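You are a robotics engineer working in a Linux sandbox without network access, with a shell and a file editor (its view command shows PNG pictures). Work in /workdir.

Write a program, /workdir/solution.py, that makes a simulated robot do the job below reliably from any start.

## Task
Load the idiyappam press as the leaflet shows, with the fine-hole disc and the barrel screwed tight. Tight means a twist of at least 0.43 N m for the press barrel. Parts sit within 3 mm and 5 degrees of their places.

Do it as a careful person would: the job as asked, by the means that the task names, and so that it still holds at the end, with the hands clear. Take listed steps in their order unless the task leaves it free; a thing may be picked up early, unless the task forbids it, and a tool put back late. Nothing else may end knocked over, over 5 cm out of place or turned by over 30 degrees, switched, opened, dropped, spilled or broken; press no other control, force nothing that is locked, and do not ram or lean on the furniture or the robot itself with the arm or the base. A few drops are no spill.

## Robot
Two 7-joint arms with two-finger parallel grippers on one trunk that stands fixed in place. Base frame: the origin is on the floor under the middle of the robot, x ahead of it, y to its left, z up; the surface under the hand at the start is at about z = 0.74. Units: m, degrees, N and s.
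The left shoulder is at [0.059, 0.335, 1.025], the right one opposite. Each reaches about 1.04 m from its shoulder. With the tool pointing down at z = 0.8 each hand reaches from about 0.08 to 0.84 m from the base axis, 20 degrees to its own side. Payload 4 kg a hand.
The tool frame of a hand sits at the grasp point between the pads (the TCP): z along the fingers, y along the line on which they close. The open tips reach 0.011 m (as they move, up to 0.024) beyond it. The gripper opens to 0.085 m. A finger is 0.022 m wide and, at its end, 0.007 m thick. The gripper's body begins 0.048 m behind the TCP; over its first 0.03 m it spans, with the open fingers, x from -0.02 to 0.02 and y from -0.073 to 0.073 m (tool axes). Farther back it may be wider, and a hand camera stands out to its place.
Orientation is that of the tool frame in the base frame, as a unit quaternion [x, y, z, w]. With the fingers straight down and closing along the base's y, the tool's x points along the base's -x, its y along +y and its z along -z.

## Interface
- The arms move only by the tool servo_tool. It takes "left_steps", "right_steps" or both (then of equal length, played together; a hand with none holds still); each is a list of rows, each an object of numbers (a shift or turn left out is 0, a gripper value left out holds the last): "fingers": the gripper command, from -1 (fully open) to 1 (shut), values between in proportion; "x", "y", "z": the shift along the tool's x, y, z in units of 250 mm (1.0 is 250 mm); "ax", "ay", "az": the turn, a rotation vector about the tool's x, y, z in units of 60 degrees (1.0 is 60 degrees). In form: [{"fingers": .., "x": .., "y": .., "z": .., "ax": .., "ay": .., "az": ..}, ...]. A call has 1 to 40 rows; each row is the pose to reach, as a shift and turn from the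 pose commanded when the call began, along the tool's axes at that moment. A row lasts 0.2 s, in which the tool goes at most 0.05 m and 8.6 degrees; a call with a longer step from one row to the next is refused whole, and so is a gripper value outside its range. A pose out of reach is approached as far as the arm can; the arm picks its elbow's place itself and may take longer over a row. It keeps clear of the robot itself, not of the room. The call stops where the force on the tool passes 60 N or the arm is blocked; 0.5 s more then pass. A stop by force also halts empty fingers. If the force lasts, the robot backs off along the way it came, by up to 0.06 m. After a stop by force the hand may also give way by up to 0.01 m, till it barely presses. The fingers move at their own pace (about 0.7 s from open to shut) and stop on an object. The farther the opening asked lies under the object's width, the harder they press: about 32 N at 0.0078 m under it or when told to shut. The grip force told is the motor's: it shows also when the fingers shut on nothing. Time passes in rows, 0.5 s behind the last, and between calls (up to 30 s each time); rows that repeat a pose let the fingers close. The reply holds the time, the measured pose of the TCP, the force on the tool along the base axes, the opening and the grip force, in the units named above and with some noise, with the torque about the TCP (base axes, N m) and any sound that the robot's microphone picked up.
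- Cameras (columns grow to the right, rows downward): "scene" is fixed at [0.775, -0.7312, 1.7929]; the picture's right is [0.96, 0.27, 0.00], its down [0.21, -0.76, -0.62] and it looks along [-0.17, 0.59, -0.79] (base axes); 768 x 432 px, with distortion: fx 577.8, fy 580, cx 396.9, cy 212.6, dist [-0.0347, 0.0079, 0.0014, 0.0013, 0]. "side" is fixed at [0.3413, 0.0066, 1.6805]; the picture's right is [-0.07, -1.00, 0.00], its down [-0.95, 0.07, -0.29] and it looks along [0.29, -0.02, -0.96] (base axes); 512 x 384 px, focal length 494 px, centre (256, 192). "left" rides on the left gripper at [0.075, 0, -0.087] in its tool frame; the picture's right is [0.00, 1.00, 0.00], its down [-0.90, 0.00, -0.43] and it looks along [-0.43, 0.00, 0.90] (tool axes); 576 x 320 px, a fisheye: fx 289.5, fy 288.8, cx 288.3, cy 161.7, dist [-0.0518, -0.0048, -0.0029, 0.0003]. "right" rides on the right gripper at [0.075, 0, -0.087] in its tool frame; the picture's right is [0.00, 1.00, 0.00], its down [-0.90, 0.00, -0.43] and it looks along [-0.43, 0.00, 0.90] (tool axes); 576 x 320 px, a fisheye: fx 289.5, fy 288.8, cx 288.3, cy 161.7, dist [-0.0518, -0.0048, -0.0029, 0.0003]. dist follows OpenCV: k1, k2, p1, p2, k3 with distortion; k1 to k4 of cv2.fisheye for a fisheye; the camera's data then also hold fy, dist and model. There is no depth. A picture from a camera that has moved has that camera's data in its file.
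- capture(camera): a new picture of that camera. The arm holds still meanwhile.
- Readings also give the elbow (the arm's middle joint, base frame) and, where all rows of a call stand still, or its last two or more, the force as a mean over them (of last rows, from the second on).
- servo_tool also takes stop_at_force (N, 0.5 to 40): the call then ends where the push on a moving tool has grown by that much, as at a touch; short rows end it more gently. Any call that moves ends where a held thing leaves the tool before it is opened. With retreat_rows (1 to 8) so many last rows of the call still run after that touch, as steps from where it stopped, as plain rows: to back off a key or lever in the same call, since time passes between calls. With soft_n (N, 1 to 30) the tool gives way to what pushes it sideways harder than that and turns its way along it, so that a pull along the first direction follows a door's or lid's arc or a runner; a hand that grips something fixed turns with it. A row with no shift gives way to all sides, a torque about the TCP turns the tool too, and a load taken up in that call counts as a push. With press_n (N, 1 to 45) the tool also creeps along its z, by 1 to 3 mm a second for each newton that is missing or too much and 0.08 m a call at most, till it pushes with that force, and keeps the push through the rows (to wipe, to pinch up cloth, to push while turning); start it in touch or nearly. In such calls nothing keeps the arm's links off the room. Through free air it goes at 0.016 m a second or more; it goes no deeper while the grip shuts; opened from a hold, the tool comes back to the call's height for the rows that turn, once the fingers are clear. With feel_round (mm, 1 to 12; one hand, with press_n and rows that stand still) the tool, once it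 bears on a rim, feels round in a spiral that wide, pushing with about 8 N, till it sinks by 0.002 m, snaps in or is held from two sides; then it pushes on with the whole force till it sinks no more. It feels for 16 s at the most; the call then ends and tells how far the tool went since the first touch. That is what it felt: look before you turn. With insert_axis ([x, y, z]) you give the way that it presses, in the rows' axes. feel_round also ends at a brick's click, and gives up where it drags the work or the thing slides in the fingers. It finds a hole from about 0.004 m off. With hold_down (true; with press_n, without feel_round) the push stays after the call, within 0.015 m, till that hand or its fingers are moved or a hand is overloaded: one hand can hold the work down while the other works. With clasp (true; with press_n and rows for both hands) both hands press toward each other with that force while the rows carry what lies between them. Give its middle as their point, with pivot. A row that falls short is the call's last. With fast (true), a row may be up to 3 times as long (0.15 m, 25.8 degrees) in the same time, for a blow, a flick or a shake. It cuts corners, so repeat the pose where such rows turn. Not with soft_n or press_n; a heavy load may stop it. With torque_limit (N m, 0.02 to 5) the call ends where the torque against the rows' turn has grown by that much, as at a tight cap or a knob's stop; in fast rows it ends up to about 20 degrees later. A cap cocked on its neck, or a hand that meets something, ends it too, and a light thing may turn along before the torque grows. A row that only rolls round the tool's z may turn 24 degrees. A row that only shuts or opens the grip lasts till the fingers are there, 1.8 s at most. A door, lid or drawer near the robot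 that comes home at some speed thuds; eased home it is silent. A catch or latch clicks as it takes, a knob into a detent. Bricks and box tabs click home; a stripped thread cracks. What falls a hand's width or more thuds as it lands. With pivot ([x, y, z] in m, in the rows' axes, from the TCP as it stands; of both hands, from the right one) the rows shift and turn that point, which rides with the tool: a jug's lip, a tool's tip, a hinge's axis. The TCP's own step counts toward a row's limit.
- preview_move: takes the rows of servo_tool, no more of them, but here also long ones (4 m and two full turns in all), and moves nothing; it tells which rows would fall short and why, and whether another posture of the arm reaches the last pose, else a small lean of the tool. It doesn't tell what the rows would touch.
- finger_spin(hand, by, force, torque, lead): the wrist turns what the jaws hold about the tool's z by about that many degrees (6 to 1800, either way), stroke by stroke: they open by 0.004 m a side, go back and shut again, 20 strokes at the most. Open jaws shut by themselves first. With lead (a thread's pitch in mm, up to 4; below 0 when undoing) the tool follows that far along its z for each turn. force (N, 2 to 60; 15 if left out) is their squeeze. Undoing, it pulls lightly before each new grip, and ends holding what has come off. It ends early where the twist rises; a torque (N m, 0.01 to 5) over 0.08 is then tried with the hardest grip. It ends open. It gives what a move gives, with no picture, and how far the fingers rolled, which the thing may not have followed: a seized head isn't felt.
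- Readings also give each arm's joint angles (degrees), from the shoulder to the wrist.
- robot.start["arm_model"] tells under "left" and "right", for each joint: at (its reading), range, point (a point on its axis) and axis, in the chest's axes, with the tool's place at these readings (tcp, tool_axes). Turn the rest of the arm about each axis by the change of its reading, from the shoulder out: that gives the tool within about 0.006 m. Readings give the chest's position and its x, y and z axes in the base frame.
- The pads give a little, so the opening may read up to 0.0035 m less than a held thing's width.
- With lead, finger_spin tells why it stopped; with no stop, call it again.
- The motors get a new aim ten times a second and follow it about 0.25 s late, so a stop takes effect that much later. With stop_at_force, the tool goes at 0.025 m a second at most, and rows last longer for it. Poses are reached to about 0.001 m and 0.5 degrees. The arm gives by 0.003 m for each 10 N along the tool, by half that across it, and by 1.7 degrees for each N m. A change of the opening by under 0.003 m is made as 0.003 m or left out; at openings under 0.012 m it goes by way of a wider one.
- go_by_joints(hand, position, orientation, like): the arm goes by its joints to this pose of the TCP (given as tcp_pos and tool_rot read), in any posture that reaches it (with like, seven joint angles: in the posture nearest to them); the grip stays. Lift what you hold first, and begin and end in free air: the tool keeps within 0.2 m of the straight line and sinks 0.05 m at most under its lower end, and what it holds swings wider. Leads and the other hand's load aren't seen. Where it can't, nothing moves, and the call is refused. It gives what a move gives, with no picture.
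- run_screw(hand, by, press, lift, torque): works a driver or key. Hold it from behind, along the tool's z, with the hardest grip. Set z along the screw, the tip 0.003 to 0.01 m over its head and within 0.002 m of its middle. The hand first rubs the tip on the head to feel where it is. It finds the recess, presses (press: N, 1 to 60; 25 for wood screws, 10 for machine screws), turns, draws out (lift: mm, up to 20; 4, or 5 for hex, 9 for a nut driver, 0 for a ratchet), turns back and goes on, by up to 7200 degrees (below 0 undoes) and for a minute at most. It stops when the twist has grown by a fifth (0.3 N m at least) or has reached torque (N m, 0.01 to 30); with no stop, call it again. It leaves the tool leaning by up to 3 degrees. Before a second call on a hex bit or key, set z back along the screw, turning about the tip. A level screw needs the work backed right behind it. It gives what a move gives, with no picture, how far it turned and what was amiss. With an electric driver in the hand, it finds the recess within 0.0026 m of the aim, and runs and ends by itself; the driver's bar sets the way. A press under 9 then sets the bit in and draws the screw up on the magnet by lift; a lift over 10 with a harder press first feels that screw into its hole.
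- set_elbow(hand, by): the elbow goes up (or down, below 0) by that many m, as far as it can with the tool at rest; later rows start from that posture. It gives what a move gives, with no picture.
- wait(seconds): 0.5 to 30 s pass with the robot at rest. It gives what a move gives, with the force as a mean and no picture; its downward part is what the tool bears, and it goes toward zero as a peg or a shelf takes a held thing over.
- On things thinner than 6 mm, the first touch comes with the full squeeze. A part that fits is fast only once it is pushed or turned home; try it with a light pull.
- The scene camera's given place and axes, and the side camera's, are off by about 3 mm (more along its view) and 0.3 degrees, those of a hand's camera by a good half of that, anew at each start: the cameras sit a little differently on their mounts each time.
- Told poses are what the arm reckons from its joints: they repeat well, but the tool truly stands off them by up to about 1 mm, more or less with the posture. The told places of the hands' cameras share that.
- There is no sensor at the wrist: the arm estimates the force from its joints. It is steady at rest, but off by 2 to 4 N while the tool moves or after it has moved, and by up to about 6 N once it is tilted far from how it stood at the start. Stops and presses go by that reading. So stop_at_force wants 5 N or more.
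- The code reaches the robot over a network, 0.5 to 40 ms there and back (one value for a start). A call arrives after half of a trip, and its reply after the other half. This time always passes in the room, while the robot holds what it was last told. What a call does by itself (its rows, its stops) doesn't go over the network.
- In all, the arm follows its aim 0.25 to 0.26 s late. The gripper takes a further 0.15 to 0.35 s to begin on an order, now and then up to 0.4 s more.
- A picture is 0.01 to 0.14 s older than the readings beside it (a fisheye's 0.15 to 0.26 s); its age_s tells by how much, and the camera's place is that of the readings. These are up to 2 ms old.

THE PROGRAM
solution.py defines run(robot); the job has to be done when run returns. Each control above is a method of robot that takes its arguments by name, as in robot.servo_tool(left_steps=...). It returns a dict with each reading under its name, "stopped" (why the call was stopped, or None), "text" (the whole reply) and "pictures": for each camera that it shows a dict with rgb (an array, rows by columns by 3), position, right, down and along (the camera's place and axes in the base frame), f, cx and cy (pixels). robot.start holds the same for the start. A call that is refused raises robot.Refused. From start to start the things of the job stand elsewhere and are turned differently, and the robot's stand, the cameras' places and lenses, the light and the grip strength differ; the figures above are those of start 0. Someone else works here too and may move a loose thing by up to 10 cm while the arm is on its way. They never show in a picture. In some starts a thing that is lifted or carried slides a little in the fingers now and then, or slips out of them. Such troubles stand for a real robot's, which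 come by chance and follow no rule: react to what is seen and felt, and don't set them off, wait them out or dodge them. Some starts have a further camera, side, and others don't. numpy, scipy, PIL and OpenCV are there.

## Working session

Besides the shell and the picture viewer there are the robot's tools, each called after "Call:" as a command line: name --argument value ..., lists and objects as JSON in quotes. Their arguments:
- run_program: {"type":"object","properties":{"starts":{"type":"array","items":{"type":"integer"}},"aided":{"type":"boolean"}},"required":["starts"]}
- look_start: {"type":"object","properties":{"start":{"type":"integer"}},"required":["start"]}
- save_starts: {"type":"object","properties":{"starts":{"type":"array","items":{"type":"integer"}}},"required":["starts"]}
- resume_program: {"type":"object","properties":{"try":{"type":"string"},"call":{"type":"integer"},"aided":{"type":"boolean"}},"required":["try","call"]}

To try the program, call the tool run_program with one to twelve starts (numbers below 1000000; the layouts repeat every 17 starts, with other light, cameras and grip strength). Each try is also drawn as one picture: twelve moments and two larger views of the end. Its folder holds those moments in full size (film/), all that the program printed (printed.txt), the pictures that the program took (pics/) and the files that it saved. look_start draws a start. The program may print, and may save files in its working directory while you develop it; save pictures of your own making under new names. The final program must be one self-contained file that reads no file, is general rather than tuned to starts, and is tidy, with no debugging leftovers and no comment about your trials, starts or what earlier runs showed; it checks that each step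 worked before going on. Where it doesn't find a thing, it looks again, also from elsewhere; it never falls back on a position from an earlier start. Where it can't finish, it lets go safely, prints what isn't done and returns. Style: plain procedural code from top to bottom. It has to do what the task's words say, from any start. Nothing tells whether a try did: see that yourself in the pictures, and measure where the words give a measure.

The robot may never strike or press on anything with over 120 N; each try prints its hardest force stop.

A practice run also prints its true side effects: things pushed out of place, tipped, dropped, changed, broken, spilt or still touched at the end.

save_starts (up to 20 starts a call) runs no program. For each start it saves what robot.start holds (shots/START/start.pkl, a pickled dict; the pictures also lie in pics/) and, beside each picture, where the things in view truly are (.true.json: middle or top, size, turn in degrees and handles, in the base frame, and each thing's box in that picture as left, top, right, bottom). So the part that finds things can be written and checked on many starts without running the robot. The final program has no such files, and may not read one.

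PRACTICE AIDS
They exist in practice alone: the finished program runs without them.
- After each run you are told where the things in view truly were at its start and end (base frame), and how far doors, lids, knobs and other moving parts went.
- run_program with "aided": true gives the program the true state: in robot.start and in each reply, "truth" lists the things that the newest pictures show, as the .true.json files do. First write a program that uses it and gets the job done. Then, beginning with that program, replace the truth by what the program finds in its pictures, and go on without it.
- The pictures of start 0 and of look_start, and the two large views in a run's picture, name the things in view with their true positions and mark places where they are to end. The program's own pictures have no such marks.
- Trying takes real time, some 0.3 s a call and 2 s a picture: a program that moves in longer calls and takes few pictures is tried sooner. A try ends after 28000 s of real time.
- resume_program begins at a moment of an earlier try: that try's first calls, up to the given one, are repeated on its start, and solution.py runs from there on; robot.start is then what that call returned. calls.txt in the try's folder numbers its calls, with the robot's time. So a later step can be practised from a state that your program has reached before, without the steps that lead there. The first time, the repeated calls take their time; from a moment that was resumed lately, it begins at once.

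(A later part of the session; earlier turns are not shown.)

Call:
run_program --starts '[1037,1038,1039,1040,1041,1042,1043,1044,1045,1046,1047,1048]' --aided true

```text
start 1037: the program ran to its end; ended at 286 s after 213 calls; force stops 0; side effects: none; picture: runs/065_start1037/film.png
truly, at the start (base frame, m): press ring middle [0.661, 0.002, 0.751], turned -84.0 degrees; fine-hole disc middle [0.603, 0.219, 0.757], turned -95.0 degrees; dough roll middle [0.621, -0.192, 0.77], turned -91.0 degrees; press plunger middle [0.72, -0.233, 0.795], turned -91.0 degrees; press barrel middle [0.707, 0.21, 0.791], turned -95.0 degrees; slot disc middle [0.597, 0.149, 0.757], turned -95.0 degrees; star disc middle [0.609, 0.289, 0.757], turned -95.0 degrees; blue tray middle [0.657, 0.214, 0.748], turned -95.0 degrees; green tray middle [0.675, -0.232, 0.745], turned -91.0 degrees
truly, at the end (base frame, m): press ring middle [0.46, 0.004, 0.751], turned -85.0 degrees; fine-hole disc middle [0.462, 0.006, 0.754], turned -33.0 degrees; dough roll middle [0.621, -0.192, 0.77], turned -91.0 degrees; press plunger middle [0.72, -0.233, 0.795], turned -91.0 degrees; press barrel middle [0.707, 0.21, 0.791], turned -95.0 degrees; star disc middle [0.609, 0.289, 0.757], turned -95.0 degrees; slot disc middle [0.597, 0.149, 0.757], turned -95.0 degrees; blue tray middle [0.657, 0.214, 0.748], turned -95.0 degrees; green tray middle [0.675, -0.232, 0.745], turned -91.0 degrees
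DROPPED disc at 28 mm [('disc', [0.465, 0.048, 0.753], -58.0, 28), ('ring', [0.452, 0.0, 0.751], -84.0, 0)]
 115.1 call 97 put_down left disc from load<load_disc
LOST 34 disc gap 0.0547 {'centre': [0.465, 0.048, 0.753], 'tilt': 28}
OVERHANG 35 [10. 37.] [([0.465, 0.048, 0.753], 28), ([0.452, 0.0, 0.751], 0)]
OVERHANG 36 [ 7. 41.] [([0.461, 0.052, 0.741], 0), ([0.452, -0.004, 0.751], 0)]
 150.8 call 121 hunt left disc from load<load_disc
 162.2 call 133 pinch_up_disc left from close_on<pick<load<load_disc
DROPPED disc at 23 mm [('disc', [0.455, 0.018, 0.763], -31.0, 0), ('ring', [0.452, -0.004, 0.751], -86.0, 0)]
 182.3 call 153 put_down left disc from load<load_disc
LOST 48 disc gap 0.0547 {'centre': [0.455, 0.018, 0.763], 'tilt': 0}
OVERHANG 49 [ 4. 24.] [([0.455, 0.018, 0.763], 0), ([0.452, -0.004, 0.751], 0)]
OVERHANG 50 [9. 7.] [([0.46, 0.002, 0.755], 24), ([0.458, 0.0, 0.751], 0)]
OVERHANG 51 [13.  9.] [([0.464, 0.005, 0.754], 24), ([0.462, 0.003, 0.751], 0)]
OVERHANG 52 [14.  8.] [([0.463, 0.004, 0.754], 24), ([0.462, 0.002, 0.751], 0)]
OVERHANG 53 [13. 10.] [([0.463, 0.006, 0.754], 24), ([0.461, 0.004, 0.751], 0)]
Stopped: the disc does not lie flat. Not done: laying the fine-hole disc in the ring; setting the barrel in the ring.
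END 286 s, 213 calls, 54 pictures

start 1038: the program ran to its end; ended at 502 s after 402 calls; force stops 0; side effects: none; picture: runs/065_start1038/film.png
truly, at the start (base frame, m): press ring middle [0.598, -0.039, 0.751], turned -112.0 degrees; fine-hole disc middle [0.551, 0.213, 0.757], turned -95.0 degrees; dough roll middle [0.561, -0.189, 0.77], turned -102.0 degrees; press plunger middle [0.65, -0.248, 0.795], turned -102.0 degrees; press barrel middle [0.656, 0.203, 0.791], turned -95.0 degrees; slot disc middle [0.545, 0.143, 0.757], turned -95.0 degrees; blue tray middle [0.606, 0.208, 0.748], turned -95.0 degrees; star disc middle [0.557, 0.282, 0.757], turned -95.0 degrees; green tray middle [0.606, -0.239, 0.745], turned -102.0 degrees; leaflet middle [0.856, -0.051, 0.873], turned -91.0 degrees
truly, at the end (base frame, m): press ring middle [0.45, -0.001, 0.751], turned -112.0 degrees; fine-hole disc middle [0.45, -0.001, 0.745], turned -47.0 degrees; dough roll middle [0.561, -0.189, 0.77], turned -102.0 degrees; press plunger middle [0.65, -0.248, 0.795], turned -102.0 degrees; press barrel middle [0.45, -0.001, 0.8], turned -153.0 degrees; star disc middle [0.558, 0.283, 0.757], turned -95.0 degrees; green tray middle [0.606, -0.239, 0.745], turned -102.0 degrees; blue tray middle [0.607, 0.208, 0.748], turned -95.0 degrees; slot disc middle [0.579, 0.161, 0.745], turned -84.0 degrees
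DROPPED disc at 40 mm [('disc', [0.461, 0.043, 0.754], -58.0, 31), ('ring', [0.451, -0.001, 0.751], -112.0, 0)]
 113.3 call 99 put_down left disc from load<load_disc
LOST 34 disc gap 0.0558 {'centre': [0.461, 0.043, 0.754], 'tilt': 31}
OVERHANG 35 [ 7. 33.] [([0.461, 0.043, 0.754], 31), ([0.451, -0.001, 0.751], 0)]
OVERHANG 36 [11. 47.] [([0.465, 0.057, 0.741], 0), ([0.451, -0.001, 0.751], 0)]
 147.3 call 123 hunt left disc from load<load_disc
 160.9 call 136 pinch_up_disc left from close_on<pick<load<load_disc
!177 l bring_over<insert<load<load_disc stopped in row 5 (left hand): the held thing left the tool; the comman []
DROPPED disc at 5 mm [('disc', [0.463, 0.052, 0.741], -64.0, 0), ('ring', [0.451, -0.001, 0.751], -112.0, 0)]
 179.4 call 156 put_down left disc from load<load_disc
LOST 48 disc gap 0.0558 {'centre': [0.463, 0.052, 0.741], 'tilt': 0}
OVERHANG 49 [ 8. 43.] [([0.463, 0.052, 0.741], 0), ([0.451, -0.001, 0.751], 0)]
 196.1 call 170 hunt left disc from load<load_disc
 209.9 call 184 pinch_up_disc left from close_on<pick<load<load_disc
OVERHANG 61 [0. 0.] [([0.45, -0.001, 0.745], 0), ([0.451, -0.001, 0.751], 0)]
DROPPED barrel at 32 mm [('barrel', [0.534, 0.04, 0.765], -62.0, 90), ('ring', [0.451, -0.001, 0.751], -112.0, 0)]
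 291.2 call 253 put_down left barrel from load<load_barrel
STANDS barrel False [0.47   0.059  0.7905] err [-64.   19.   25.5] foot err [-64.  19.] yaw err -24.5 tilt 0.0/90
 308.1 call 268 hunt left barrel from load<load_barrel
 331.7 call 282 stand_up left barrel from pick<load<load_barrel
 358.3 call 297 hunt left barrel from pick<load<load_barrel
 376.8 call 310 stand_up left barrel from pick<load<load_barrel
 399.4 call 322 hunt left barrel from pick<load<load_barrel
HELD 98 barrel False [0.4501 0.1059 0.787 ] err [ 0.1  0.9 -1. ] foot err [0.3 1.3] yaw err -0.1 tilt 0.6/0 m 0.95 off [ 3.7  0.9 54.6]
 422.3 call 341 put_down left barrel from load<load_barrel
 428.1 call 345 hunt left barrel from load<load_barrel
HELD 104 barrel False [0.4578 0.1087 0.783 ] err [ 7.8  3.7 -5. ] foot err [12.5  5.5] yaw err -1.7 tilt 6.0/0 m 0.83 off [-7.2  0.1 58.6]
 446.4 call 360 put_down left barrel from load<load_barrel
!449 l shift_held<carry<put_down<load stopped in row 5 (left hand): the held thing left the tool; the comman []
LOST 105 barrel gap 0.0386 {'centre': [0.45, 0.104, 0.787], 'tilt': 0}
 453.5 call 364 hunt left barrel from load<load_barrel
The press is loaded.
END 502 s, 402 calls, 118 pictures

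start 1039: the program ran to its end; ended at 366 s after 289 calls; force stops 0; side effects: none; picture: runs/065_start1039/film.png
truly, at the start (base frame, m): press ring middle [0.597, 0.052, 0.751], turned -105.0 degrees; fine-hole disc middle [0.566, 0.242, 0.757], turned -91.0 degrees; dough roll middle [0.559, -0.142, 0.77], turned -92.0 degrees; press plunger middle [0.657, -0.186, 0.795], turned -92.0 degrees; press barrel middle [0.671, 0.24, 0.791], turned -91.0 degrees; green tray middle [0.612, -0.185, 0.745], turned -92.0 degrees; star disc middle [0.567, 0.312, 0.757], turned -91.0 degrees; slot disc middle [0.564, 0.172, 0.757], turned -91.0 degrees; blue tray middle [0.621, 0.241, 0.748], turned -91.0 degrees; leaflet middle [0.866, 0.045, 0.873], turned -94.0 degrees
truly, at the end (base frame, m): press ring middle [0.454, 0.014, 0.751], turned -91.0 degrees; fine-hole disc middle [0.454, 0.017, 0.754], turned -82.0 degrees; dough roll middle [0.559, -0.142, 0.77], turned -92.0 degrees; press plunger middle [0.657, -0.186, 0.795], turned -92.0 degrees; press barrel middle [0.671, 0.24, 0.791], turned -91.0 degrees; star disc middle [0.567, 0.312, 0.757], turned -91.0 degrees; slot disc middle [0.564, 0.172, 0.757], turned -91.0 degrees; blue tray middle [0.621, 0.241, 0.748], turned -91.0 degrees; green tray middle [0.612, -0.185, 0.745], turned -92.0 degrees
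  30.2 call 18 hunt left ring from pick<set_ring
!48 l shift_held<carry<set_ring stopped in row 5 (left hand): the held thing left the tool; the comman []
LOST 13 ring gap 0.0409 {'centre': [0.465, -0.004, 0.751], 'tilt': 0}
  48.3 call 39 put_down left ring from set_ring
!68 r shift_held<carry<set_ring stopped in row 5 (right hand): the held thing left the tool; the comma []
LOST 18 ring gap 0.0484 {'centre': [0.467, -0.001, 0.751], 'tilt': 0}
  68.5 call 56 put_down right ring from set_ring
DROPPED disc at 38 mm [('disc', [0.46, 0.051, 0.752], -61.0, 27), ('ring', [0.451, 0.001, 0.751], -97.0, 0)]
 159.8 call 141 put_down left disc from load<load_disc
LOST 48 disc gap 0.0557 {'centre': [0.46, 0.051, 0.752], 'tilt': 27}
OVERHANG 49 [ 7. 39.] [([0.46, 0.051, 0.752], 27), ([0.451, 0.001, 0.751], 0)]
OVERHANG 50 [ 9. 47.] [([0.462, 0.058, 0.741], 0), ([0.451, 0.002, 0.751], 0)]
 193.5 call 165 hunt left disc from load<load_disc
 205.1 call 177 pinch_up_disc left from close_on<pick<load<load_disc
!216 l shift_held<carry<bring_over<insert stopped in row 3 (left hand): the held thing left the tool; the comman []
LOST 57 disc gap 0.0432 {'centre': [0.461, 0.06, 0.741], 'tilt': 0}
 215.7 call 185 put_down left disc from load<load_disc
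OVERHANG 58 [ 7. 49.] [([0.461, 0.06, 0.741], 0), ([0.451, 0.002, 0.751], 0)]
 232.5 call 197 hunt left disc from load<load_disc
 245.5 call 210 pinch_up_disc left from close_on<pick<load<load_disc
DROPPED disc at 8 mm [('disc', [0.452, 0.004, 0.755], -91.0, 26), ('ring', [0.451, 0.002, 0.751], -97.0, 0)]
 265.5 call 230 put_down left disc from load<load_disc
LOST 70 disc gap 0.0548 {'centre': [0.452, 0.004, 0.755], 'tilt': 26}
OVERHANG 71 [0. 0.] [([0.452, 0.004, 0.755], 26), ([0.451, 0.002, 0.751], 0)]
OVERHANG 72 [ 5. 15.] [([0.455, 0.015, 0.754], 25), ([0.455, 0.012, 0.751], 0)]
OVERHANG 73 [ 4. 18.] [([0.455, 0.017, 0.754], 25), ([0.455, 0.014, 0.751], 0)]
OVERHANG 74 [ 5. 17.] [([0.456, 0.017, 0.754], 25), ([0.455, 0.014, 0.751], 0)]
OVERHANG 75 [ 6. 19.] [([0.455, 0.018, 0.754], 25), ([0.455, 0.015, 0.751], 0)]
Stopped: the disc does not lie flat. Not done: laying the fine-hole disc in the ring; setting the barrel in the ring.
END 366 s, 289 calls, 76 pictures

start 1040: the program ran to its end; ended at 392 s after 314 calls; force stops 0; side effects: none; picture: runs/065_start1040/film.png
truly, at the start (base frame, m): press ring middle [0.652, -0.071, 0.751], turned -88.0 degrees; fine-hole disc middle [0.593, 0.16, 0.757], turned -88.0 degrees; dough roll middle [0.603, -0.259, 0.77], turned -95.0 degrees; press plunger middle [0.699, -0.308, 0.795], turned -95.0 degrees; press barrel middle [0.698, 0.163, 0.791], turned -88.0 degrees; green tray middle [0.654, -0.304, 0.745], turned -95.0 degrees; slot disc middle [0.595, 0.09, 0.757], turned -88.0 degrees; star disc middle [0.59, 0.23, 0.757], turned -88.0 degrees; blue tray middle [0.648, 0.161, 0.748], turned -88.0 degrees
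truly, at the end (base frame, m): press ring middle [0.45, -0.014, 0.751], turned -88.0 degrees; dough roll middle [0.603, -0.259, 0.77], turned -95.0 degrees; press plunger middle [0.699, -0.308, 0.795], turned -95.0 degrees; press barrel middle [0.45, -0.014, 0.8], turned 92.0 degrees; star disc middle [0.591, 0.229, 0.757], turned -88.0 degrees; green tray middle [0.654, -0.304, 0.745], turned -95.0 degrees; slot disc middle [0.585, 0.084, 0.768], turned -52.0 degrees; blue tray middle [0.648, 0.161, 0.748], turned -88.0 degrees
DROPPED disc at 41 mm [('disc', [0.459, 0.047, 0.753], -65.0, 28), ('ring', [0.45, -0.001, 0.751], -88.0, 0)]
 111.8 call 97 put_down left disc from load<load_disc
LOST 33 disc gap 0.0557 {'centre': [0.459, 0.047, 0.753], 'tilt': 28}
OVERHANG 34 [ 5. 36.] [([0.459, 0.047, 0.753], 28), ([0.45, -0.001, 0.751], 0)]
OVERHANG 35 [ 8. 43.] [([0.461, 0.054, 0.741], 0), ([0.448, -0.006, 0.751], 0)]
 145.7 call 121 hunt left disc from load<load_disc
 164.0 call 138 pinch_up_disc left from close_on<pick<load<load_disc
DROPPED disc at 26 mm [('disc', [0.453, 0.019, 0.763], -33.0, 0), ('ring', [0.448, -0.006, 0.751], -89.0, 0)]
 183.2 call 158 put_down left disc from load<load_disc
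OVERHANG 47 [ 4. 24.] [([0.453, 0.019, 0.763], 0), ([0.448, -0.006, 0.751], 0)]
OVERHANG 48 [  2. -12.] [([0.45, -0.012, 0.745], 0), ([0.45, -0.013, 0.751], 0)]
DROPPED barrel at 29 mm [('barrel', [0.551, 0.048, 0.775], -55.0, 98), ('ring', [0.45, -0.013, 0.751], -89.0, 0)]
 268.2 call 223 put_down left barrel from load<load_barrel
STANDS barrel False [0.4918 0.039  0.7905] err [-59.2 -10.   15.5] foot err [-59.2 -10. ] yaw err -39.0 tilt 0.0/98
 286.7 call 239 hunt left barrel from load<load_barrel
 311.6 call 254 stand_up left barrel from pick<load<load_barrel
 337.9 call 268 hunt left barrel from pick<load<load_barrel
The press is loaded.
END 392 s, 314 calls, 92 pictures

start 1041: the program ran to its end; ended at 370 s after 297 calls; force stops 0; side effects: none; picture: runs/065_start1041/film.png
truly, at the start (base frame, m): press ring middle [0.645, 0.004, 0.751], turned -89.0 degrees; fine-hole disc middle [0.602, 0.178, 0.757], turned -80.0 degrees; dough roll middle [0.603, -0.19, 0.77], turned -88.0 degrees; press plunger middle [0.704, -0.226, 0.795], turned -88.0 degrees; press barrel middle [0.705, 0.196, 0.791], turned -80.0 degrees; green tray middle [0.659, -0.228, 0.745], turned -88.0 degrees; star disc middle [0.59, 0.247, 0.757], turned -80.0 degrees; slot disc middle [0.614, 0.109, 0.757], turned -80.0 degrees; blue tray middle [0.656, 0.187, 0.748], turned -80.0 degrees
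truly, at the end (base frame, m): press ring middle [0.454, -0.005, 0.751], turned -86.0 degrees; fine-hole disc middle [0.453, -0.005, 0.745], turned -90.0 degrees; dough roll middle [0.603, -0.19, 0.77], turned -88.0 degrees; press plunger middle [0.704, -0.226, 0.795], turned -88.0 degrees; press barrel middle [0.454, -0.005, 0.8], turned 92.0 degrees; star disc middle [0.59, 0.247, 0.757], turned -80.0 degrees; green tray middle [0.659, -0.228, 0.745], turned -88.0 degrees; blue tray middle [0.657, 0.188, 0.748], turned -80.0 degrees; slot disc middle [0.614, 0.109, 0.757], turned -80.0 degrees
DROPPED disc at 37 mm [('disc', [0.46, 0.05, 0.752], -68.0, 27), ('ring', [0.451, 0.0, 0.751], -92.0, 0)]
 115.7 call 96 put_down left disc from load<load_disc
LOST 33 disc gap 0.0556 {'centre': [0.46, 0.05, 0.752], 'tilt': 27}
OVERHANG 34 [ 6. 37.] [([0.46, 0.05, 0.752], 27), ([0.451, 0.0, 0.751], 0)]
OVERHANG 35 [ 6. 44.] [([0.457, 0.053, 0.741], 0), ([0.454, -0.004, 0.751], 0)]
 149.9 call 120 hunt left disc from load<load_disc
 163.0 call 133 pinch_up_disc left from close_on<pick<load<load_disc
DROPPED disc at 3 mm [('disc', [0.453, -0.005, 0.745], -90.0, 0), ('ring', [0.454, -0.004, 0.751], -86.0, 0)]
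 184.7 call 154 put_down left disc from load<load_disc
LOST 47 disc gap 0.0548 {'centre': [0.453, -0.005, 0.745], 'tilt': 0}
OVERHANG 48 [0. 0.] [([0.453, -0.005, 0.745], 0), ([0.454, -0.004, 0.751], 0)]
DROPPED barrel at 18 mm [('barrel', [0.461, 0.011, 0.809], -87.0, 0), ('ring', [0.454, -0.004, 0.751], -86.0, 0)]
 247.5 call 207 put_down left barrel from load<load_barrel
STANDS barrel False [0.4698 0.0587 0.7905] err [-49.2   5.7  21.5] foot err [-49.2   5.7] yaw err -24.6 tilt 0.0/84
 264.7 call 222 hunt left barrel from load<load_barrel
 288.4 call 236 stand_up left barrel from pick<load<load_barrel
 312.9 call 250 hunt left barrel from pick<load<load_barrel
The press is loaded.
END 370 s, 297 calls, 91 pictures

start 1042: the program ran to its end; ended at 258 s after 202 calls; force stops 0; side effects: none; picture: runs/065_start1042/film.png
truly, at the start (base frame, m): press ring middle [0.645, 0.0, 0.751], turned -82.0 degrees; fine-hole disc middle [0.596, 0.191, 0.757], turned -76.0 degrees; dough roll middle [0.612, -0.196, 0.77], turned -88.0 degrees; press plunger middle [0.714, -0.232, 0.795], turned -88.0 degrees; press barrel middle [0.698, 0.216, 0.791], turned -76.0 degrees; star disc middle [0.579, 0.259, 0.757], turned -76.0 degrees; slot disc middle [0.613, 0.123, 0.757], turned -76.0 degrees; blue tray middle [0.649, 0.204, 0.748], turned -76.0 degrees; green tray middle [0.669, -0.234, 0.745], turned -88.0 degrees
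truly, at the end (base frame, m): press ring middle [0.456, 0.016, 0.751], turned -84.0 degrees; fine-hole disc middle [0.456, 0.019, 0.755], turned -26.0 degrees; dough roll middle [0.612, -0.196, 0.77], turned -88.0 degrees; press plunger middle [0.714, -0.232, 0.795], turned -88.0 degrees; press barrel middle [0.698, 0.216, 0.791], turned -76.0 degrees; star disc middle [0.579, 0.259, 0.757], turned -76.0 degrees; blue tray middle [0.649, 0.204, 0.748], turned -76.0 degrees; green tray middle [0.669, -0.234, 0.745], turned -88.0 degrees; slot disc middle [0.613, 0.123, 0.757], turned -76.0 degrees
DROPPED disc at 31 mm [('disc', [0.469, 0.043, 0.764], -49.0, 98), ('ring', [0.452, 0.002, 0.751], -82.0, 0)]
 110.9 call 97 put_down left disc from load<load_disc
LOST 33 disc gap 0.0552 {'centre': [0.466, 0.056, 0.741], 'tilt': 180}
OVERHANG 34 [11. 43.] [([0.466, 0.056, 0.741], 180), ([0.452, 0.002, 0.751], 0)]
 127.5 call 111 hunt left disc from load<load_disc
 138.6 call 123 pinch_up_disc left from close_on<pick<load<load_disc
DROPPED disc at 8 mm [('disc', [0.453, 0.005, 0.755], -27.0, 148), ('ring', [0.452, 0.002, 0.751], -82.0, 0)]
 157.9 call 143 put_down left disc from load<load_disc
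LOST 46 disc gap 0.0552 {'centre': [0.453, 0.005, 0.755], 'tilt': 148}
OVERHANG 47 [0. 0.] [([0.453, 0.005, 0.755], 148), ([0.452, 0.002, 0.751], 0)]
OVERHANG 48 [ 1. 16.] [([0.454, 0.017, 0.755], 151), ([0.453, 0.014, 0.751], 0)]
OVERHANG 49 [ 2. 18.] [([0.454, 0.019, 0.755], 151), ([0.454, 0.015, 0.751], 0)]
OVERHANG 50 [ 3. 18.] [([0.455, 0.019, 0.755], 151), ([0.455, 0.016, 0.751], 0)]
OVERHANG 51 [ 3. 18.] [([0.455, 0.019, 0.755], 151), ([0.455, 0.015, 0.751], 0)]
Stopped: the disc does not lie flat. Not done: laying the fine-hole disc in the ring; setting the barrel in the ring.
END 258 s, 202 calls, 52 pictures

start 1043: the program ran to its end; ended at 472 s after 381 calls; force stops 1, the hardest at 67 N; side effects: none; picture: runs/065_start1043/film.png
truly, at the start (base frame, m): press ring middle [0.711, -0.038, 0.751], turned -109.0 degrees; fine-hole disc middle [0.65, 0.216, 0.757], turned -105.0 degrees; dough roll middle [0.667, -0.18, 0.77], turned -93.0 degrees; press plunger middle [0.765, -0.226, 0.795], turned -93.0 degrees; press barrel middle [0.751, 0.189, 0.791], turned -105.0 degrees; slot disc middle [0.631, 0.148, 0.757], turned -105.0 degrees; star disc middle [0.668, 0.284, 0.757], turned -105.0 degrees; green tray middle [0.72, -0.224, 0.745], turned -93.0 degrees; blue tray middle [0.703, 0.202, 0.748], turned -105.0 degrees
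truly, at the end (base frame, m): press ring middle [0.45, 0.0, 0.751], turned -112.0 degrees; fine-hole disc middle [0.45, 0.0, 0.745], turned -24.0 degrees; dough roll middle [0.667, -0.18, 0.77], turned -93.0 degrees; press plunger middle [0.765, -0.226, 0.795], turned -93.0 degrees; press barrel middle [0.45, 0.0, 0.8], turned 28.0 degrees; star disc middle [0.668, 0.284, 0.757], turned -105.0 degrees; slot disc middle [0.631, 0.148, 0.757], turned -105.0 degrees; blue tray middle [0.703, 0.202, 0.748], turned -105.0 degrees; green tray middle [0.72, -0.224, 0.745], turned -93.0 degrees
DROPPED disc at 40 mm [('disc', [0.455, 0.046, 0.753], -60.0, 29), ('ring', [0.45, -0.001, 0.751], -109.0, 0)]
 117.2 call 104 put_down left disc from load<load_disc
LOST 37 disc gap 0.0558 {'centre': [0.455, 0.046, 0.753], 'tilt': 29}
OVERHANG 38 [ 3. 36.] [([0.455, 0.046, 0.753], 29), ([0.45, -0.001, 0.751], 0)]
OVERHANG 39 [ 5. 46.] [([0.457, 0.054, 0.741], 0), ([0.454, 0.036, 0.772], 88)]
!146 l travel<settle_disc<disc_is_in<load stopped in row 2 (left hand): the force on the tool passed its limit a []
OVERHANG 40 [ 7. 45.] [([0.457, 0.054, 0.741], 0), ([0.449, -0.016, 0.751], 0)]
 168.4 call 139 hunt left disc from load<load_disc
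 180.4 call 151 pinch_up_disc left from close_on<pick<load<load_disc
DROPPED disc at 6 mm [('disc', [0.449, -0.015, 0.745], -26.0, 0), ('ring', [0.449, -0.016, 0.751], -114.0, 0)]
 201.9 call 172 put_down left disc from load<load_disc
LOST 52 disc gap 0.0547 {'centre': [0.449, -0.015, 0.745], 'tilt': 0}
OVERHANG 53 [0. 0.] [([0.449, -0.015, 0.745], 0), ([0.449, -0.016, 0.751], 0)]
!235 r shift_held<carry<set_ring<load_disc stopped in row 5 (right hand): the held thing left the tool; the comma []
LOST 58 ring gap 0.0173 {'centre': [0.45, -0.016, 0.751], 'tilt': 0}
 234.6 call 198 put_down right ring from set_ring<load_disc
DROPPED barrel at 13 mm [('barrel', [0.403, 0.013, 0.78], -79.0, 111), ('ring', [0.45, 0.001, 0.751], -112.0, 0)]
 313.3 call 268 put_down left barrel from load<load_barrel
STANDS barrel False [0.469  0.0593 0.7905] err [66.  46.3 10.5] foot err [66.  46.3] yaw err -8.9 tilt 0.0/111
 330.6 call 283 hunt left barrel from load<load_barrel
 339.3 call 289 hunt left barrel from find<pick<load<load_barrel
 356.6 call 301 stand_up left barrel from pick<load<load_barrel
 379.4 call 314 hunt left barrel from pick<load<load_barrel
 396.8 call 326 stand_up left barrel from pick<load<load_barrel
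 419.3 call 339 hunt left barrel from pick<load<load_barrel
The press is loaded.
END 472 s, 381 calls, 115 pictures

start 1044: the program ran to its end; ended at 406 s after 329 calls; force stops 0; side effects: none; picture: runs/065_start1044/film.png
truly, at the start (base frame, m): press ring middle [0.577, -0.037, 0.751], turned -115.0 degrees; fine-hole disc middle [0.556, 0.187, 0.757], turned -87.0 degrees; dough roll middle [0.564, -0.188, 0.77], turned -100.0 degrees; press plunger middle [0.656, -0.244, 0.795], turned -100.0 degrees; press barrel middle [0.66, 0.192, 0.791], turned -87.0 degrees; star disc middle [0.552, 0.257, 0.757], turned -87.0 degrees; slot disc middle [0.559, 0.117, 0.757], turned -87.0 degrees; blue tray middle [0.61, 0.19, 0.748], turned -87.0 degrees; green tray middle [0.612, -0.237, 0.745], turned -100.0 degrees
truly, at the end (base frame, m): press ring middle [0.449, 0.001, 0.751], turned -109.0 degrees; fine-hole disc middle [0.449, 0.001, 0.745], turned -7.0 degrees; dough roll middle [0.564, -0.188, 0.77], turned -100.0 degrees; press plunger middle [0.656, -0.244, 0.795], turned -100.0 degrees; press barrel middle [0.449, 0.001, 0.8], turned 93.0 degrees; star disc middle [0.553, 0.258, 0.757], turned -87.0 degrees; green tray middle [0.612, -0.237, 0.745], turned -100.0 degrees; slot disc middle [0.547, 0.121, 0.756], turned -73.0 degrees; blue tray middle [0.611, 0.191, 0.748], turned -87.0 degrees
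DROPPED disc at 36 mm [('disc', [0.461, 0.046, 0.753], -56.0, 30), ('ring', [0.45, 0.0, 0.751], -109.0, 0)]
 113.3 call 98 put_down left disc from load<load_disc
LOST 33 disc gap 0.0557 {'centre': [0.461, 0.046, 0.753], 'tilt': 30}
OVERHANG 34 [ 7. 35.] [([0.461, 0.046, 0.753], 30), ([0.45, 0.0, 0.751], 0)]
OVERHANG 35 [0. 0.] [([0.464, 0.063, 0.741], 0), ([0.45, 0.001, 0.751], 0)]
 148.7 call 122 hunt left disc from load<load_disc
 163.9 call 137 pinch_up_disc left from close_on<pick<load<load_disc
!174 l shift_held<carry<bring_over<insert stopped in row 3 (left hand): the held thing left the tool; the comman []
LOST 42 disc gap 0.042 {'centre': [0.46, 0.067, 0.741], 'tilt': 0}
 173.9 call 145 put_down left disc from load<load_disc
OVERHANG 43 [0. 0.] [([0.46, 0.067, 0.741], 0), ([0.45, 0.001, 0.751], 0)]
 190.4 call 157 hunt left disc from load<load_disc
 202.4 call 169 pinch_up_disc left from close_on<pick<load<load_disc
DROPPED disc at 4 mm [('disc', [0.45, 0.002, 0.745], -8.0, 0), ('ring', [0.45, 0.001, 0.751], -109.0, 0)]
 222.3 call 189 put_down left disc from load<load_disc
LOST 55 disc gap 0.0547 {'centre': [0.45, 0.002, 0.745], 'tilt': 0}
OVERHANG 56 [0. 0.] [([0.45, 0.002, 0.745], 0), ([0.45, 0.001, 0.751], 0)]
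DROPPED barrel at 30 mm [('barrel', [0.518, 0.066, 0.776], -8.0, 95), ('ring', [0.45, 0.001, 0.751], -109.0, 0)]
 284.1 call 243 put_down left barrel from load<load_barrel
 297.9 call 254 hunt left barrel from load<load_barrel
 322.5 call 269 stand_up left barrel from pick<load<load_barrel
 352.7 call 286 hunt left barrel from pick<load<load_barrel
The press is loaded.
END 406 s, 329 calls, 95 pictures

start 1045: the program ran to its end; ended at 540 s after 424 calls; force stops 0; side effects: none; picture: runs/065_start1045/film.png
truly, at the start (base frame, m): press ring middle [0.66, -0.072, 0.751], turned -95.0 degrees; fine-hole disc middle [0.59, 0.14, 0.757], turned -97.0 degrees; dough roll middle [0.603, -0.249, 0.77], turned -91.0 degrees; press plunger middle [0.702, -0.291, 0.795], turned -91.0 degrees; press barrel middle [0.694, 0.128, 0.791], turned -97.0 degrees; green tray middle [0.657, -0.29, 0.745], turned -91.0 degrees; star disc middle [0.598, 0.21, 0.757], turned -97.0 degrees; slot disc middle [0.581, 0.071, 0.757], turned -97.0 degrees; blue tray middle [0.644, 0.134, 0.748], turned -97.0 degrees; leaflet middle [0.914, -0.096, 0.873], turned -87.0 degrees
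truly, at the end (base frame, m): press ring middle [0.446, -0.01, 0.751], turned -86.0 degrees; fine-hole disc middle [0.446, -0.01, 0.745], turned 173.0 degrees; dough roll middle [0.603, -0.249, 0.77], turned -91.0 degrees; press plunger middle [0.702, -0.291, 0.795], turned -91.0 degrees; press barrel middle [0.446, -0.01, 0.8], turned -88.0 degrees; star disc middle [0.588, 0.217, 0.757], turned -96.0 degrees; green tray middle [0.657, -0.29, 0.745], turned -91.0 degrees; slot disc middle [0.572, 0.078, 0.757], turned -96.0 degrees; blue tray middle [0.635, 0.141, 0.748], turned -96.0 degrees
 34 [ -3. -12.] [([0.462, 0.065, 0.741], 0), ([0.448, -0.006, 0.751], 0)]
 135.7 call 115 hunt left disc from load<load_disc
 147.6 call 127 pinch_up_disc left from close_on<pick<load<load_disc
LOST 41 disc gap 0.0429 {'centre': [0.459, 0.067, 0.745], 'tilt': 3}
 158.4 call 135 put_down left disc from load<load_disc
 161.7 call 137 hunt left disc from load<load_disc
 171.1 call 148 pinch_up_disc left from close_on<pick<load<load_disc
!184 l shift_held<carry<bring_over<insert stopped in row 3 (left hand): the held thing left the tool; the comman []
LOST 49 disc gap 0.042 {'centre': [0.456, 0.075, 0.741], 'tilt': 0}
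 184.4 call 160 put_down left disc from load<load_disc
 187.3 call 162 hunt left disc from load<load_disc
 203.0 call 177 pinch_up_disc left from close_on<pick<load<load_disc
DROPPED disc at 15 mm [('disc', [0.45, 0.008, 0.763], 175.0, 0), ('ring', [0.448, -0.006, 0.751], -85.0, 0)]
 223.7 call 197 put_down left disc from load<load_disc
LOST 60 disc gap 0.0555 {'centre': [0.45, 0.008, 0.763], 'tilt': 0}
OVERHANG 61 [ 2. 16.] [([0.45, 0.008, 0.763], 0), ([0.448, -0.006, 0.751], 0)]
OVERHANG 62 [-4. -9.] [([0.446, -0.01, 0.745], 0), ([0.446, -0.011, 0.751], 0)]
HELD 69 barrel False [0.6416 0.1375 0.7916] err [ 0.6 -0.5 -0.4] foot err [ 1.3 -0.4] yaw err 0.3 tilt 0.8/0 m 0.95 off [ 0.7 -0.5 51.6]
 278.2 call 239 put_down left barrel from load<load_barrel
!281 l shift_held<carry<put_down<load stopped in row 4 (left hand): the held thing left the tool; the comman []
LOST 70 barrel gap 0.0 {'centre': [0.63, 0.145, 0.791], 'tilt': 0}
 285.8 call 243 hunt left barrel from load<load_barrel
DROPPED barrel at 11 mm [('barrel', [0.399, -0.006, 0.781], -76.0, 112), ('ring', [0.446, -0.01, 0.751], -86.0, 0)]
 328.8 call 280 put_down left barrel from load<load_barrel
STANDS barrel False [0.49   0.0408 0.7905] err [91.  46.8  9.5] foot err [91.  46.8] yaw err -11.7 tilt 0.0/112
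 345.4 call 295 hunt left barrel from load<load_barrel
 386.4 call 313 stand_up left barrel from pick<load<load_barrel
 407.9 call 325 hunt left barrel from pick<load<load_barrel
 423.9 call 337 stand_up left barrel from pick<load<load_barrel
!425 l stand_up<pick<load<load_barrel stopped in row 5 (left hand): the held thing left the tool; the comman []
 446.9 call 352 hunt left barrel from pick<load<load_barrel
 462.9 call 364 stand_up left barrel from pick<load<load_barrel
 486.0 call 378 hunt left barrel from pick<load<load_barrel
The press is loaded.
END 540 s, 424 calls, 122 pictures

start 1046: the program ran to its end; ended at 308 s after 225 calls; force stops 1, the hardest at 63 N; side effects: none; picture: runs/065_start1046/film.png
truly, at the start (base frame, m): press ring middle [0.652, 0.046, 0.751], turned -77.0 degrees; fine-hole disc middle [0.607, 0.253, 0.757], turned -86.0 degrees; dough roll middle [0.612, -0.149, 0.77], turned -101.0 degrees; press plunger middle [0.702, -0.208, 0.795], turned -101.0 degrees; press barrel middle [0.712, 0.261, 0.791], turned -86.0 degrees; slot disc middle [0.613, 0.184, 0.757], turned -86.0 degrees; star disc middle [0.602, 0.323, 0.757], turned -86.0 degrees; blue tray middle [0.662, 0.257, 0.748], turned -86.0 degrees; green tray middle [0.658, -0.199, 0.745], turned -101.0 degrees
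truly, at the end (base frame, m): press ring middle [0.441, 0.011, 0.751], turned -94.0 degrees; fine-hole disc middle [0.442, 0.014, 0.754], turned -54.0 degrees; dough roll middle [0.612, -0.149, 0.77], turned -101.0 degrees; press plunger middle [0.702, -0.208, 0.795], turned -101.0 degrees; press barrel middle [0.712, 0.261, 0.791], turned -86.0 degrees; star disc middle [0.602, 0.323, 0.757], turned -86.0 degrees; slot disc middle [0.613, 0.184, 0.757], turned -86.0 degrees; blue tray middle [0.662, 0.257, 0.748], turned -86.0 degrees; green tray middle [0.658, -0.199, 0.745], turned -101.0 degrees
DROPPED disc at 30 mm [('disc', [0.457, 0.05, 0.753], -59.0, 29), ('ring', [0.451, 0.002, 0.751], -77.0, 0)]
 112.9 call 96 put_down left disc from load<load_disc
LOST 34 disc gap 0.0555 {'centre': [0.457, 0.05, 0.753], 'tilt': 29}
OVERHANG 35 [ 4. 36.] [([0.457, 0.05, 0.753], 29), ([0.451, 0.002, 0.751], 0)]
OVERHANG 36 [ 2. 50.] [([0.458, 0.076, 0.741], 0), ([0.452, 0.037, 0.769], 90)]
!142 l travel<settle_disc<disc_is_in<load stopped in row 2 (left hand): the force on the tool passed its limit a []
OVERHANG 37 [-17.  -5.] [([0.458, 0.076, 0.741], 0), ([0.439, 0.0, 0.751], 0)]
 166.0 call 131 hunt left disc from load<load_disc
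 183.1 call 146 pinch_up_disc left from close_on<pick<load<load_disc
DROPPED disc at 10 mm [('disc', [0.439, 0.002, 0.755], -58.0, 26), ('ring', [0.439, 0.0, 0.751], -100.0, 0)]
 202.3 call 166 put_down left disc from load<load_disc
OVERHANG 49 [0. 0.] [([0.439, 0.002, 0.755], 26), ([0.439, 0.0, 0.751], 0)]
OVERHANG 50 [ 3. 16.] [([0.441, 0.014, 0.754], 25), ([0.441, 0.011, 0.751], 0)]
OVERHANG 51 [ 3. 16.] [([0.441, 0.014, 0.754], 25), ([0.441, 0.011, 0.751], 0)]
OVERHANG 52 [ 4. 13.] [([0.442, 0.014, 0.754], 25), ([0.442, 0.011, 0.751], 0)]
OVERHANG 53 [ 3. 16.] [([0.441, 0.014, 0.754], 25), ([0.441, 0.011, 0.751], 0)]
Stopped: the disc does not lie flat. Not done: laying the fine-hole disc in the ring; setting the barrel in the ring.
END 308 s, 225 calls, 54 pictures

start 1047: the program ran to its end; ended at 276 s after 216 calls; force stops 0; side effects: none; picture: runs/065_start1047/film.png
truly, at the start (base frame, m): press ring middle [0.696, -0.036, 0.751], turned -84.0 degrees; fine-hole disc middle [0.658, 0.185, 0.757], turned -83.0 degrees; dough roll middle [0.668, -0.196, 0.77], turned -91.0 degrees; press plunger middle [0.767, -0.237, 0.795], turned -91.0 degrees; press barrel middle [0.762, 0.198, 0.791], turned -83.0 degrees; green tray middle [0.722, -0.236, 0.745], turned -91.0 degrees; star disc middle [0.649, 0.254, 0.757], turned -83.0 degrees; slot disc middle [0.666, 0.115, 0.757], turned -83.0 degrees; blue tray middle [0.712, 0.192, 0.748], turned -83.0 degrees
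truly, at the end (base frame, m): press ring middle [0.457, 0.006, 0.751], turned -81.0 degrees; fine-hole disc middle [0.459, 0.009, 0.755], turned -28.0 degrees; dough roll middle [0.668, -0.196, 0.77], turned -91.0 degrees; press plunger middle [0.767, -0.237, 0.795], turned -91.0 degrees; press barrel middle [0.762, 0.198, 0.791], turned -83.0 degrees; star disc middle [0.649, 0.254, 0.757], turned -83.0 degrees; slot disc middle [0.666, 0.115, 0.757], turned -83.0 degrees; green tray middle [0.722, -0.236, 0.745], turned -91.0 degrees; blue tray middle [0.712, 0.192, 0.748], turned -83.0 degrees
  92.8 call 74 hunt left disc from find<pick<load<load_disc
DROPPED disc at 39 mm [('disc', [0.46, 0.05, 0.741], -59.0, 0), ('ring', [0.449, -0.003, 0.751], -85.0, 0)]
 124.1 call 109 put_down left disc from load<load_disc
LOST 39 disc gap 0.0552 {'centre': [0.46, 0.05, 0.741], 'tilt': 0}
OVERHANG 40 [ 8. 43.] [([0.46, 0.05, 0.741], 0), ([0.449, -0.003, 0.751], 0)]
 142.2 call 124 hunt left disc from load<load_disc
 153.4 call 136 pinch_up_disc left from close_on<pick<load<load_disc
DROPPED disc at 25 mm [('disc', [0.453, 0.018, 0.763], -24.0, 0), ('ring', [0.449, -0.003, 0.751], -85.0, 0)]
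 174.8 call 157 put_down left disc from load<load_disc
LOST 52 disc gap 0.0552 {'centre': [0.453, 0.018, 0.763], 'tilt': 0}
OVERHANG 53 [ 4. 22.] [([0.453, 0.018, 0.763], 0), ([0.449, -0.003, 0.751], 0)]
OVERHANG 54 [10. 10.] [([0.458, 0.007, 0.755], 31), ([0.456, 0.004, 0.751], 0)]
OVERHANG 55 [11. 12.] [([0.459, 0.008, 0.755], 30), ([0.457, 0.006, 0.751], 0)]
OVERHANG 56 [11. 12.] [([0.46, 0.008, 0.755], 29), ([0.458, 0.006, 0.751], 0)]
OVERHANG 57 [10. 13.] [([0.46, 0.009, 0.755], 29), ([0.458, 0.006, 0.751], 0)]
Stopped: the disc does not lie flat. Not done: laying the fine-hole disc in the ring; setting the barrel in the ring.
END 276 s, 216 calls, 58 pictures

start 1048: the program ran to its end; ended at 269 s after 205 calls; force stops 0; side effects: none; picture: runs/065_start1048/film.png
truly, at the start (base frame, m): press ring middle [0.661, -0.079, 0.751], turned -105.0 degrees; fine-hole disc middle [0.6, 0.117, 0.757], turned -77.0 degrees; dough roll middle [0.607, -0.247, 0.77], turned -89.0 degrees; press plunger middle [0.707, -0.285, 0.795], turned -89.0 degrees; press barrel middle [0.702, 0.14, 0.791], turned -77.0 degrees; star disc middle [0.584, 0.185, 0.757], turned -77.0 degrees; green tray middle [0.662, -0.286, 0.745], turned -89.0 degrees; blue tray middle [0.653, 0.129, 0.748], turned -77.0 degrees; slot disc middle [0.616, 0.048, 0.757], turned -77.0 degrees
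truly, at the end (base frame, m): press ring middle [0.454, 0.014, 0.751], turned -106.0 degrees; fine-hole disc middle [0.455, 0.018, 0.755], turned -31.0 degrees; dough roll middle [0.607, -0.247, 0.77], turned -89.0 degrees; press plunger middle [0.707, -0.285, 0.795], turned -89.0 degrees; press barrel middle [0.702, 0.14, 0.791], turned -77.0 degrees; star disc middle [0.584, 0.185, 0.757], turned -77.0 degrees; green tray middle [0.662, -0.286, 0.745], turned -89.0 degrees; blue tray middle [0.653, 0.129, 0.748], turned -77.0 degrees; slot disc middle [0.616, 0.048, 0.757], turned -77.0 degrees
DROPPED disc at 30 mm [('disc', [0.463, 0.053, 0.741], -58.0, 0), ('ring', [0.45, 0.0, 0.751], -108.0, 0)]
 113.4 call 96 put_down left disc from load<load_disc
LOST 33 disc gap 0.0552 {'centre': [0.463, 0.053, 0.741], 'tilt': 0}
OVERHANG 34 [11. 43.] [([0.463, 0.053, 0.741], 0), ([0.45, 0.0, 0.751], 0)]
 130.7 call 110 hunt left disc from load<load_disc
 147.2 call 126 pinch_up_disc left from close_on<pick<load<load_disc
DROPPED disc at 9 mm [('disc', [0.451, 0.004, 0.755], -32.0, 35), ('ring', [0.45, 0.0, 0.751], -108.0, 0)]
 167.2 call 146 put_down left disc from load<load_disc
LOST 46 disc gap 0.0552 {'centre': [0.451, 0.004, 0.755], 'tilt': 35}
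OVERHANG 47 [0. 0.] [([0.451, 0.004, 0.755], 35), ([0.45, 0.0, 0.751], 0)]
OVERHANG 48 [ 4. 16.] [([0.455, 0.016, 0.755], 35), ([0.454, 0.012, 0.751], 0)]
OVERHANG 49 [ 6. 17.] [([0.455, 0.018, 0.755], 35), ([0.454, 0.014, 0.751], 0)]
OVERHANG 50 [ 3. 18.] [([0.453, 0.018, 0.755], 35), ([0.452, 0.014, 0.751], 0)]
OVERHANG 51 [ 3. 18.] [([0.454, 0.018, 0.755], 35), ([0.453, 0.014, 0.751], 0)]
Stopped: the disc does not lie flat. Not done: laying the fine-hole disc in the ring; setting the barrel in the ring.
END 269 s, 205 calls, 52 pictures
```

```bash
cd /workdir; for s in 1039 1042 1048 1046; do echo == $s; grep -n "DROPPED disc\|OVERHANG\|settle_disc" runs/065_start$s/full.txt | grep -v "PIC\|travel" | awk '/DROPPED/{n++} n>=2' | head -7 | sed 's/ E \[.*\] {/ {/; s/ E \[.*//' | cut -c1-230; done; echo; grep "touch_down<settle" runs/065_start1041/full.txt | tail -2 | cut -c1-200
```

```text
== 1039
298:DROPPED disc at 8 mm [('disc', [0.452, 0.004, 0.755], -91.0, 26), ('ring', [0.451, 0.002, 0.751], -97.0, 0)]
308:OVERHANG 71 [0. 0.] [([0.452, 0.004, 0.755], 26), ([0.451, 0.002, 0.751], 0)]
311:   278.5 L touch_down<settle_disc<disc_is_in<load [0.4518 0.0009 0.7693] [80.  0.  0.] err [-0.1 -0.3 14.1] [-0.2 -0.  -0.2] gap 0.0 28.1 F [0.2, -0.4, 1.9] Mz 0.09 {'stop_at_force': 5} STOP stopped in row 12 (left hand): the 
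312:   279.6 L touch_down<settle_disc<disc_is_in<load [0.4518 0.0009 0.7693] [80.  0.  0.] err [ 0.2 -0.7 13.8] [-0.2  0.1 -0.2] gap 0.0 25.0 F [0.4, -0.7, 2.0] Mz 0.07 {'stop_at_force': 5} STOP stopped in row 3 (left hand): the f
313:   286.0 L settle_disc<disc_is_in<load<load_disc [0.4518 0.0009 0.7831] [80.  0.  0.] err [ 2.2 -0.1 -4.9] [0.3 0.2 0.1] gap 0.0 25.1 F [1.5, -3.0, 6.6] Mz 0.04 {'press_n': 8}  
314:   287.5 L settle_disc<disc_is_in<load<load_disc [0.454  0.0008 0.8182] [80.3  0.2  0.1] err [-2.3  0.7 -3.6] [ 0.  -0.3  0.2] gap 0.0 27.9 F [0.3, -0.5, 0.7] Mz -0.11
315:   288.4 L settle_disc<disc_is_in<load<load_disc [0.454  0.0008 0.8182] [80.3  0.2  0.1] err [ 0.   0.3 -0.3] [ 0.   0.1 -0.2] gap 0.0 28.1 F [-0.8, -0.8, -0.5] Mz -0.08
== 1042
184:DROPPED disc at 8 mm [('disc', [0.453, 0.005, 0.755], -27.0, 148), ('ring', [0.452, 0.002, 0.751], -82.0, 0)]
194:OVERHANG 47 [0. 0.] [([0.453, 0.005, 0.755], 148), ([0.452, 0.002, 0.751], 0)]
197:   170.4 L touch_down<settle_disc<disc_is_in<load [0.4524 0.002  0.7693] [80.  0.  0.] err [ 0.2 -1.5 15.4] [ 0.2 -0.1  0.1] gap 0.0 25.7 F [0.4, -0.8, 1.8] Mz 0.14 {'stop_at_force': 5} STOP stopped in row 11 (left hand): the 
198:   171.6 L touch_down<settle_disc<disc_is_in<load [0.4524 0.002  0.7693] [80.  0.  0.] err [ 0.1 -1.  15.3] [ 0.2 -0.1  0.1] gap 0.0 25.5 F [0.6, -0.5, 1.8] Mz 0.07 {'stop_at_force': 5} STOP stopped in row 3 (left hand): the f
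199:   177.9 L settle_disc<disc_is_in<load<load_disc [0.4524 0.002  0.7846] [80.  0.  0.] err [ 2.3 -1.1 -7. ] [ 0.2  0.3 -0. ] gap 0.0 25.8 F [1.3, -3.5, 7.6] Mz 0.11 {'press_n': 8}  
200:   179.4 L settle_disc<disc_is_in<load<load_disc [0.4547 0.0009 0.8176] [80.2  0.3 -0. ] err [-2.3  2.4 -3.4] [ 0.  -0.3  0. ] gap 0.0 25.2 F [0.3, -1.4, 0.0] Mz -0.01
201:   180.3 L settle_disc<disc_is_in<load<load_disc [0.4547 0.0009 0.8176] [80.2  0.3 -0. ] err [ 0.1 -0.4 -0.1] [ 0.   0.1 -0.2] gap 0.0 25.4 F [0.2, -1.4, 0.4] Mz 0.18
== 1048
187:DROPPED disc at 9 mm [('disc', [0.451, 0.004, 0.755], -32.0, 35), ('ring', [0.45, 0.0, 0.751], -108.0, 0)]
197:OVERHANG 47 [0. 0.] [([0.451, 0.004, 0.755], 35), ([0.45, 0.0, 0.751], 0)]
200:   180.6 L touch_down<settle_disc<disc_is_in<load [ 0.4505 -0.      0.7693] [80.  0.  0.] err [-0.1 -0.9 15.3] [-0.1  0.3 -0. ] gap 0.0 29.4 F [0.7, -0.5, 2.6] Mz 0.1 {'stop_at_force': 5} STOP stopped in row 11 (left hand): th
201:   181.8 L touch_down<settle_disc<disc_is_in<load [ 0.4505 -0.      0.7693] [80.  0.  0.] err [-0.2 -0.4 15.2] [-0.1  0.2 -0. ] gap 0.0 29.8 F [0.5, 0.3, 2.0] Mz 0.05 {'stop_at_force': 5} STOP stopped in row 3 (left hand): the
202:   188.1 L settle_disc<disc_is_in<load<load_disc [ 0.4505 -0.      0.7845] [80.  0.  0.] err [ 2.3 -1.  -7.6] [-0.1  0.  -0.4] gap 0.0 26.9 F [1.0, -0.5, 6.2] Mz -0.03 {'press_n': 8}  
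203:   189.6 L settle_disc<disc_is_in<load<load_disc [ 0.4528 -0.001   0.8169] [79.9  0.  -0.4] err [-2.   1.2 -2.3] [ 0.  -0.2  0.3] gap 0.0 29.5 F [0.4, 1.3, 0.7] Mz 0.0
204:   190.6 L settle_disc<disc_is_in<load<load_disc [ 0.4528 -0.001   0.8169] [79.9  0.  -0.4] err [ 0.   0.1 -0.5] [ 0.  -0.2  0.3] gap 0.0 29.8 F [-0.6, 0.6, 0.2] Mz -0.09
== 1046
210:DROPPED disc at 10 mm [('disc', [0.439, 0.002, 0.755], -58.0, 26), ('ring', [0.439, 0.0, 0.751], -100.0, 0)]
220:OVERHANG 49 [0. 0.] [([0.439, 0.002, 0.755], 26), ([0.439, 0.0, 0.751], 0)]
223:   218.1 L touch_down<settle_disc<disc_is_in<load [ 0.438  -0.001   0.7693] [80.  0.  0.] err [ 0.2 -0.9 13.6] [0.  0.  0.2] gap 0.0 14.5 F [0.4, -0.8, 0.4] Mz -0.24 {'stop_at_force': 5} STOP stopped in row 12 (left hand): the
224:   219.3 L touch_down<settle_disc<disc_is_in<load [ 0.438  -0.001   0.7693] [80.  0.  0.] err [-0.1 -0.9 13.3] [0. 0. 0.] gap 0.0 15.1 F [-0.7, -1.0, 1.1] Mz -0.15 {'stop_at_force': 5} STOP stopped in row 3 (left hand): the fo
225:   225.7 L settle_disc<disc_is_in<load<load_disc [ 0.438  -0.001   0.7826] [80.  0.  0.] err [ 3.  -1.2 -4.7] [ 0.   0.4 -0.3] gap 0.0 10.3 F [1.0, -3.1, 6.8] Mz -0.13 {'press_n': 8}  
226:   227.2 L settle_disc<disc_is_in<load<load_disc [ 0.441  -0.0022  0.8179] [80.   0.4 -0.3] err [-2.6  2.2 -4.5] [ 0.  -0.4  0.3] gap 0.0 14.9 F [0.0, -2.1, -1.2] Mz -0.12
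227:   228.2 L settle_disc<disc_is_in<load<load_disc [ 0.441  -0.0022  0.8179] [80.   0.4 -0.3] err [-0.1  0.1  0.1] [ 0.   0.2 -0. ] gap 0.0 15.2 F [1.2, -1.4, -2.5] Mz -0.2

   146.3 L touch_down<settle_disc<disc_is_in<load [0.4558 0.0429 0.7693] [80.  0.  0.] err [-0.2 -0.4  0.3] [ 0.2 -0.1  0.1] gap 0.0 21.9 F [1.6, 0.3, 0.6] Mz 0.16 E [0.29 0.15 1.33] [38 44  4 97 -5 3
   198.1 L touch_down<settle_disc<disc_is_in<load [ 0.4531 -0.0046  0.7693] [80.  0.  0.] err [ 0.1 -0.2  0.9] [ 0.1 -0.1  0.1] gap 0.0 17.9 F [-0.7, -0.6, 3.1] Mz 0.18 E [0.23 0.05 1.29] [ 59  50  32
```

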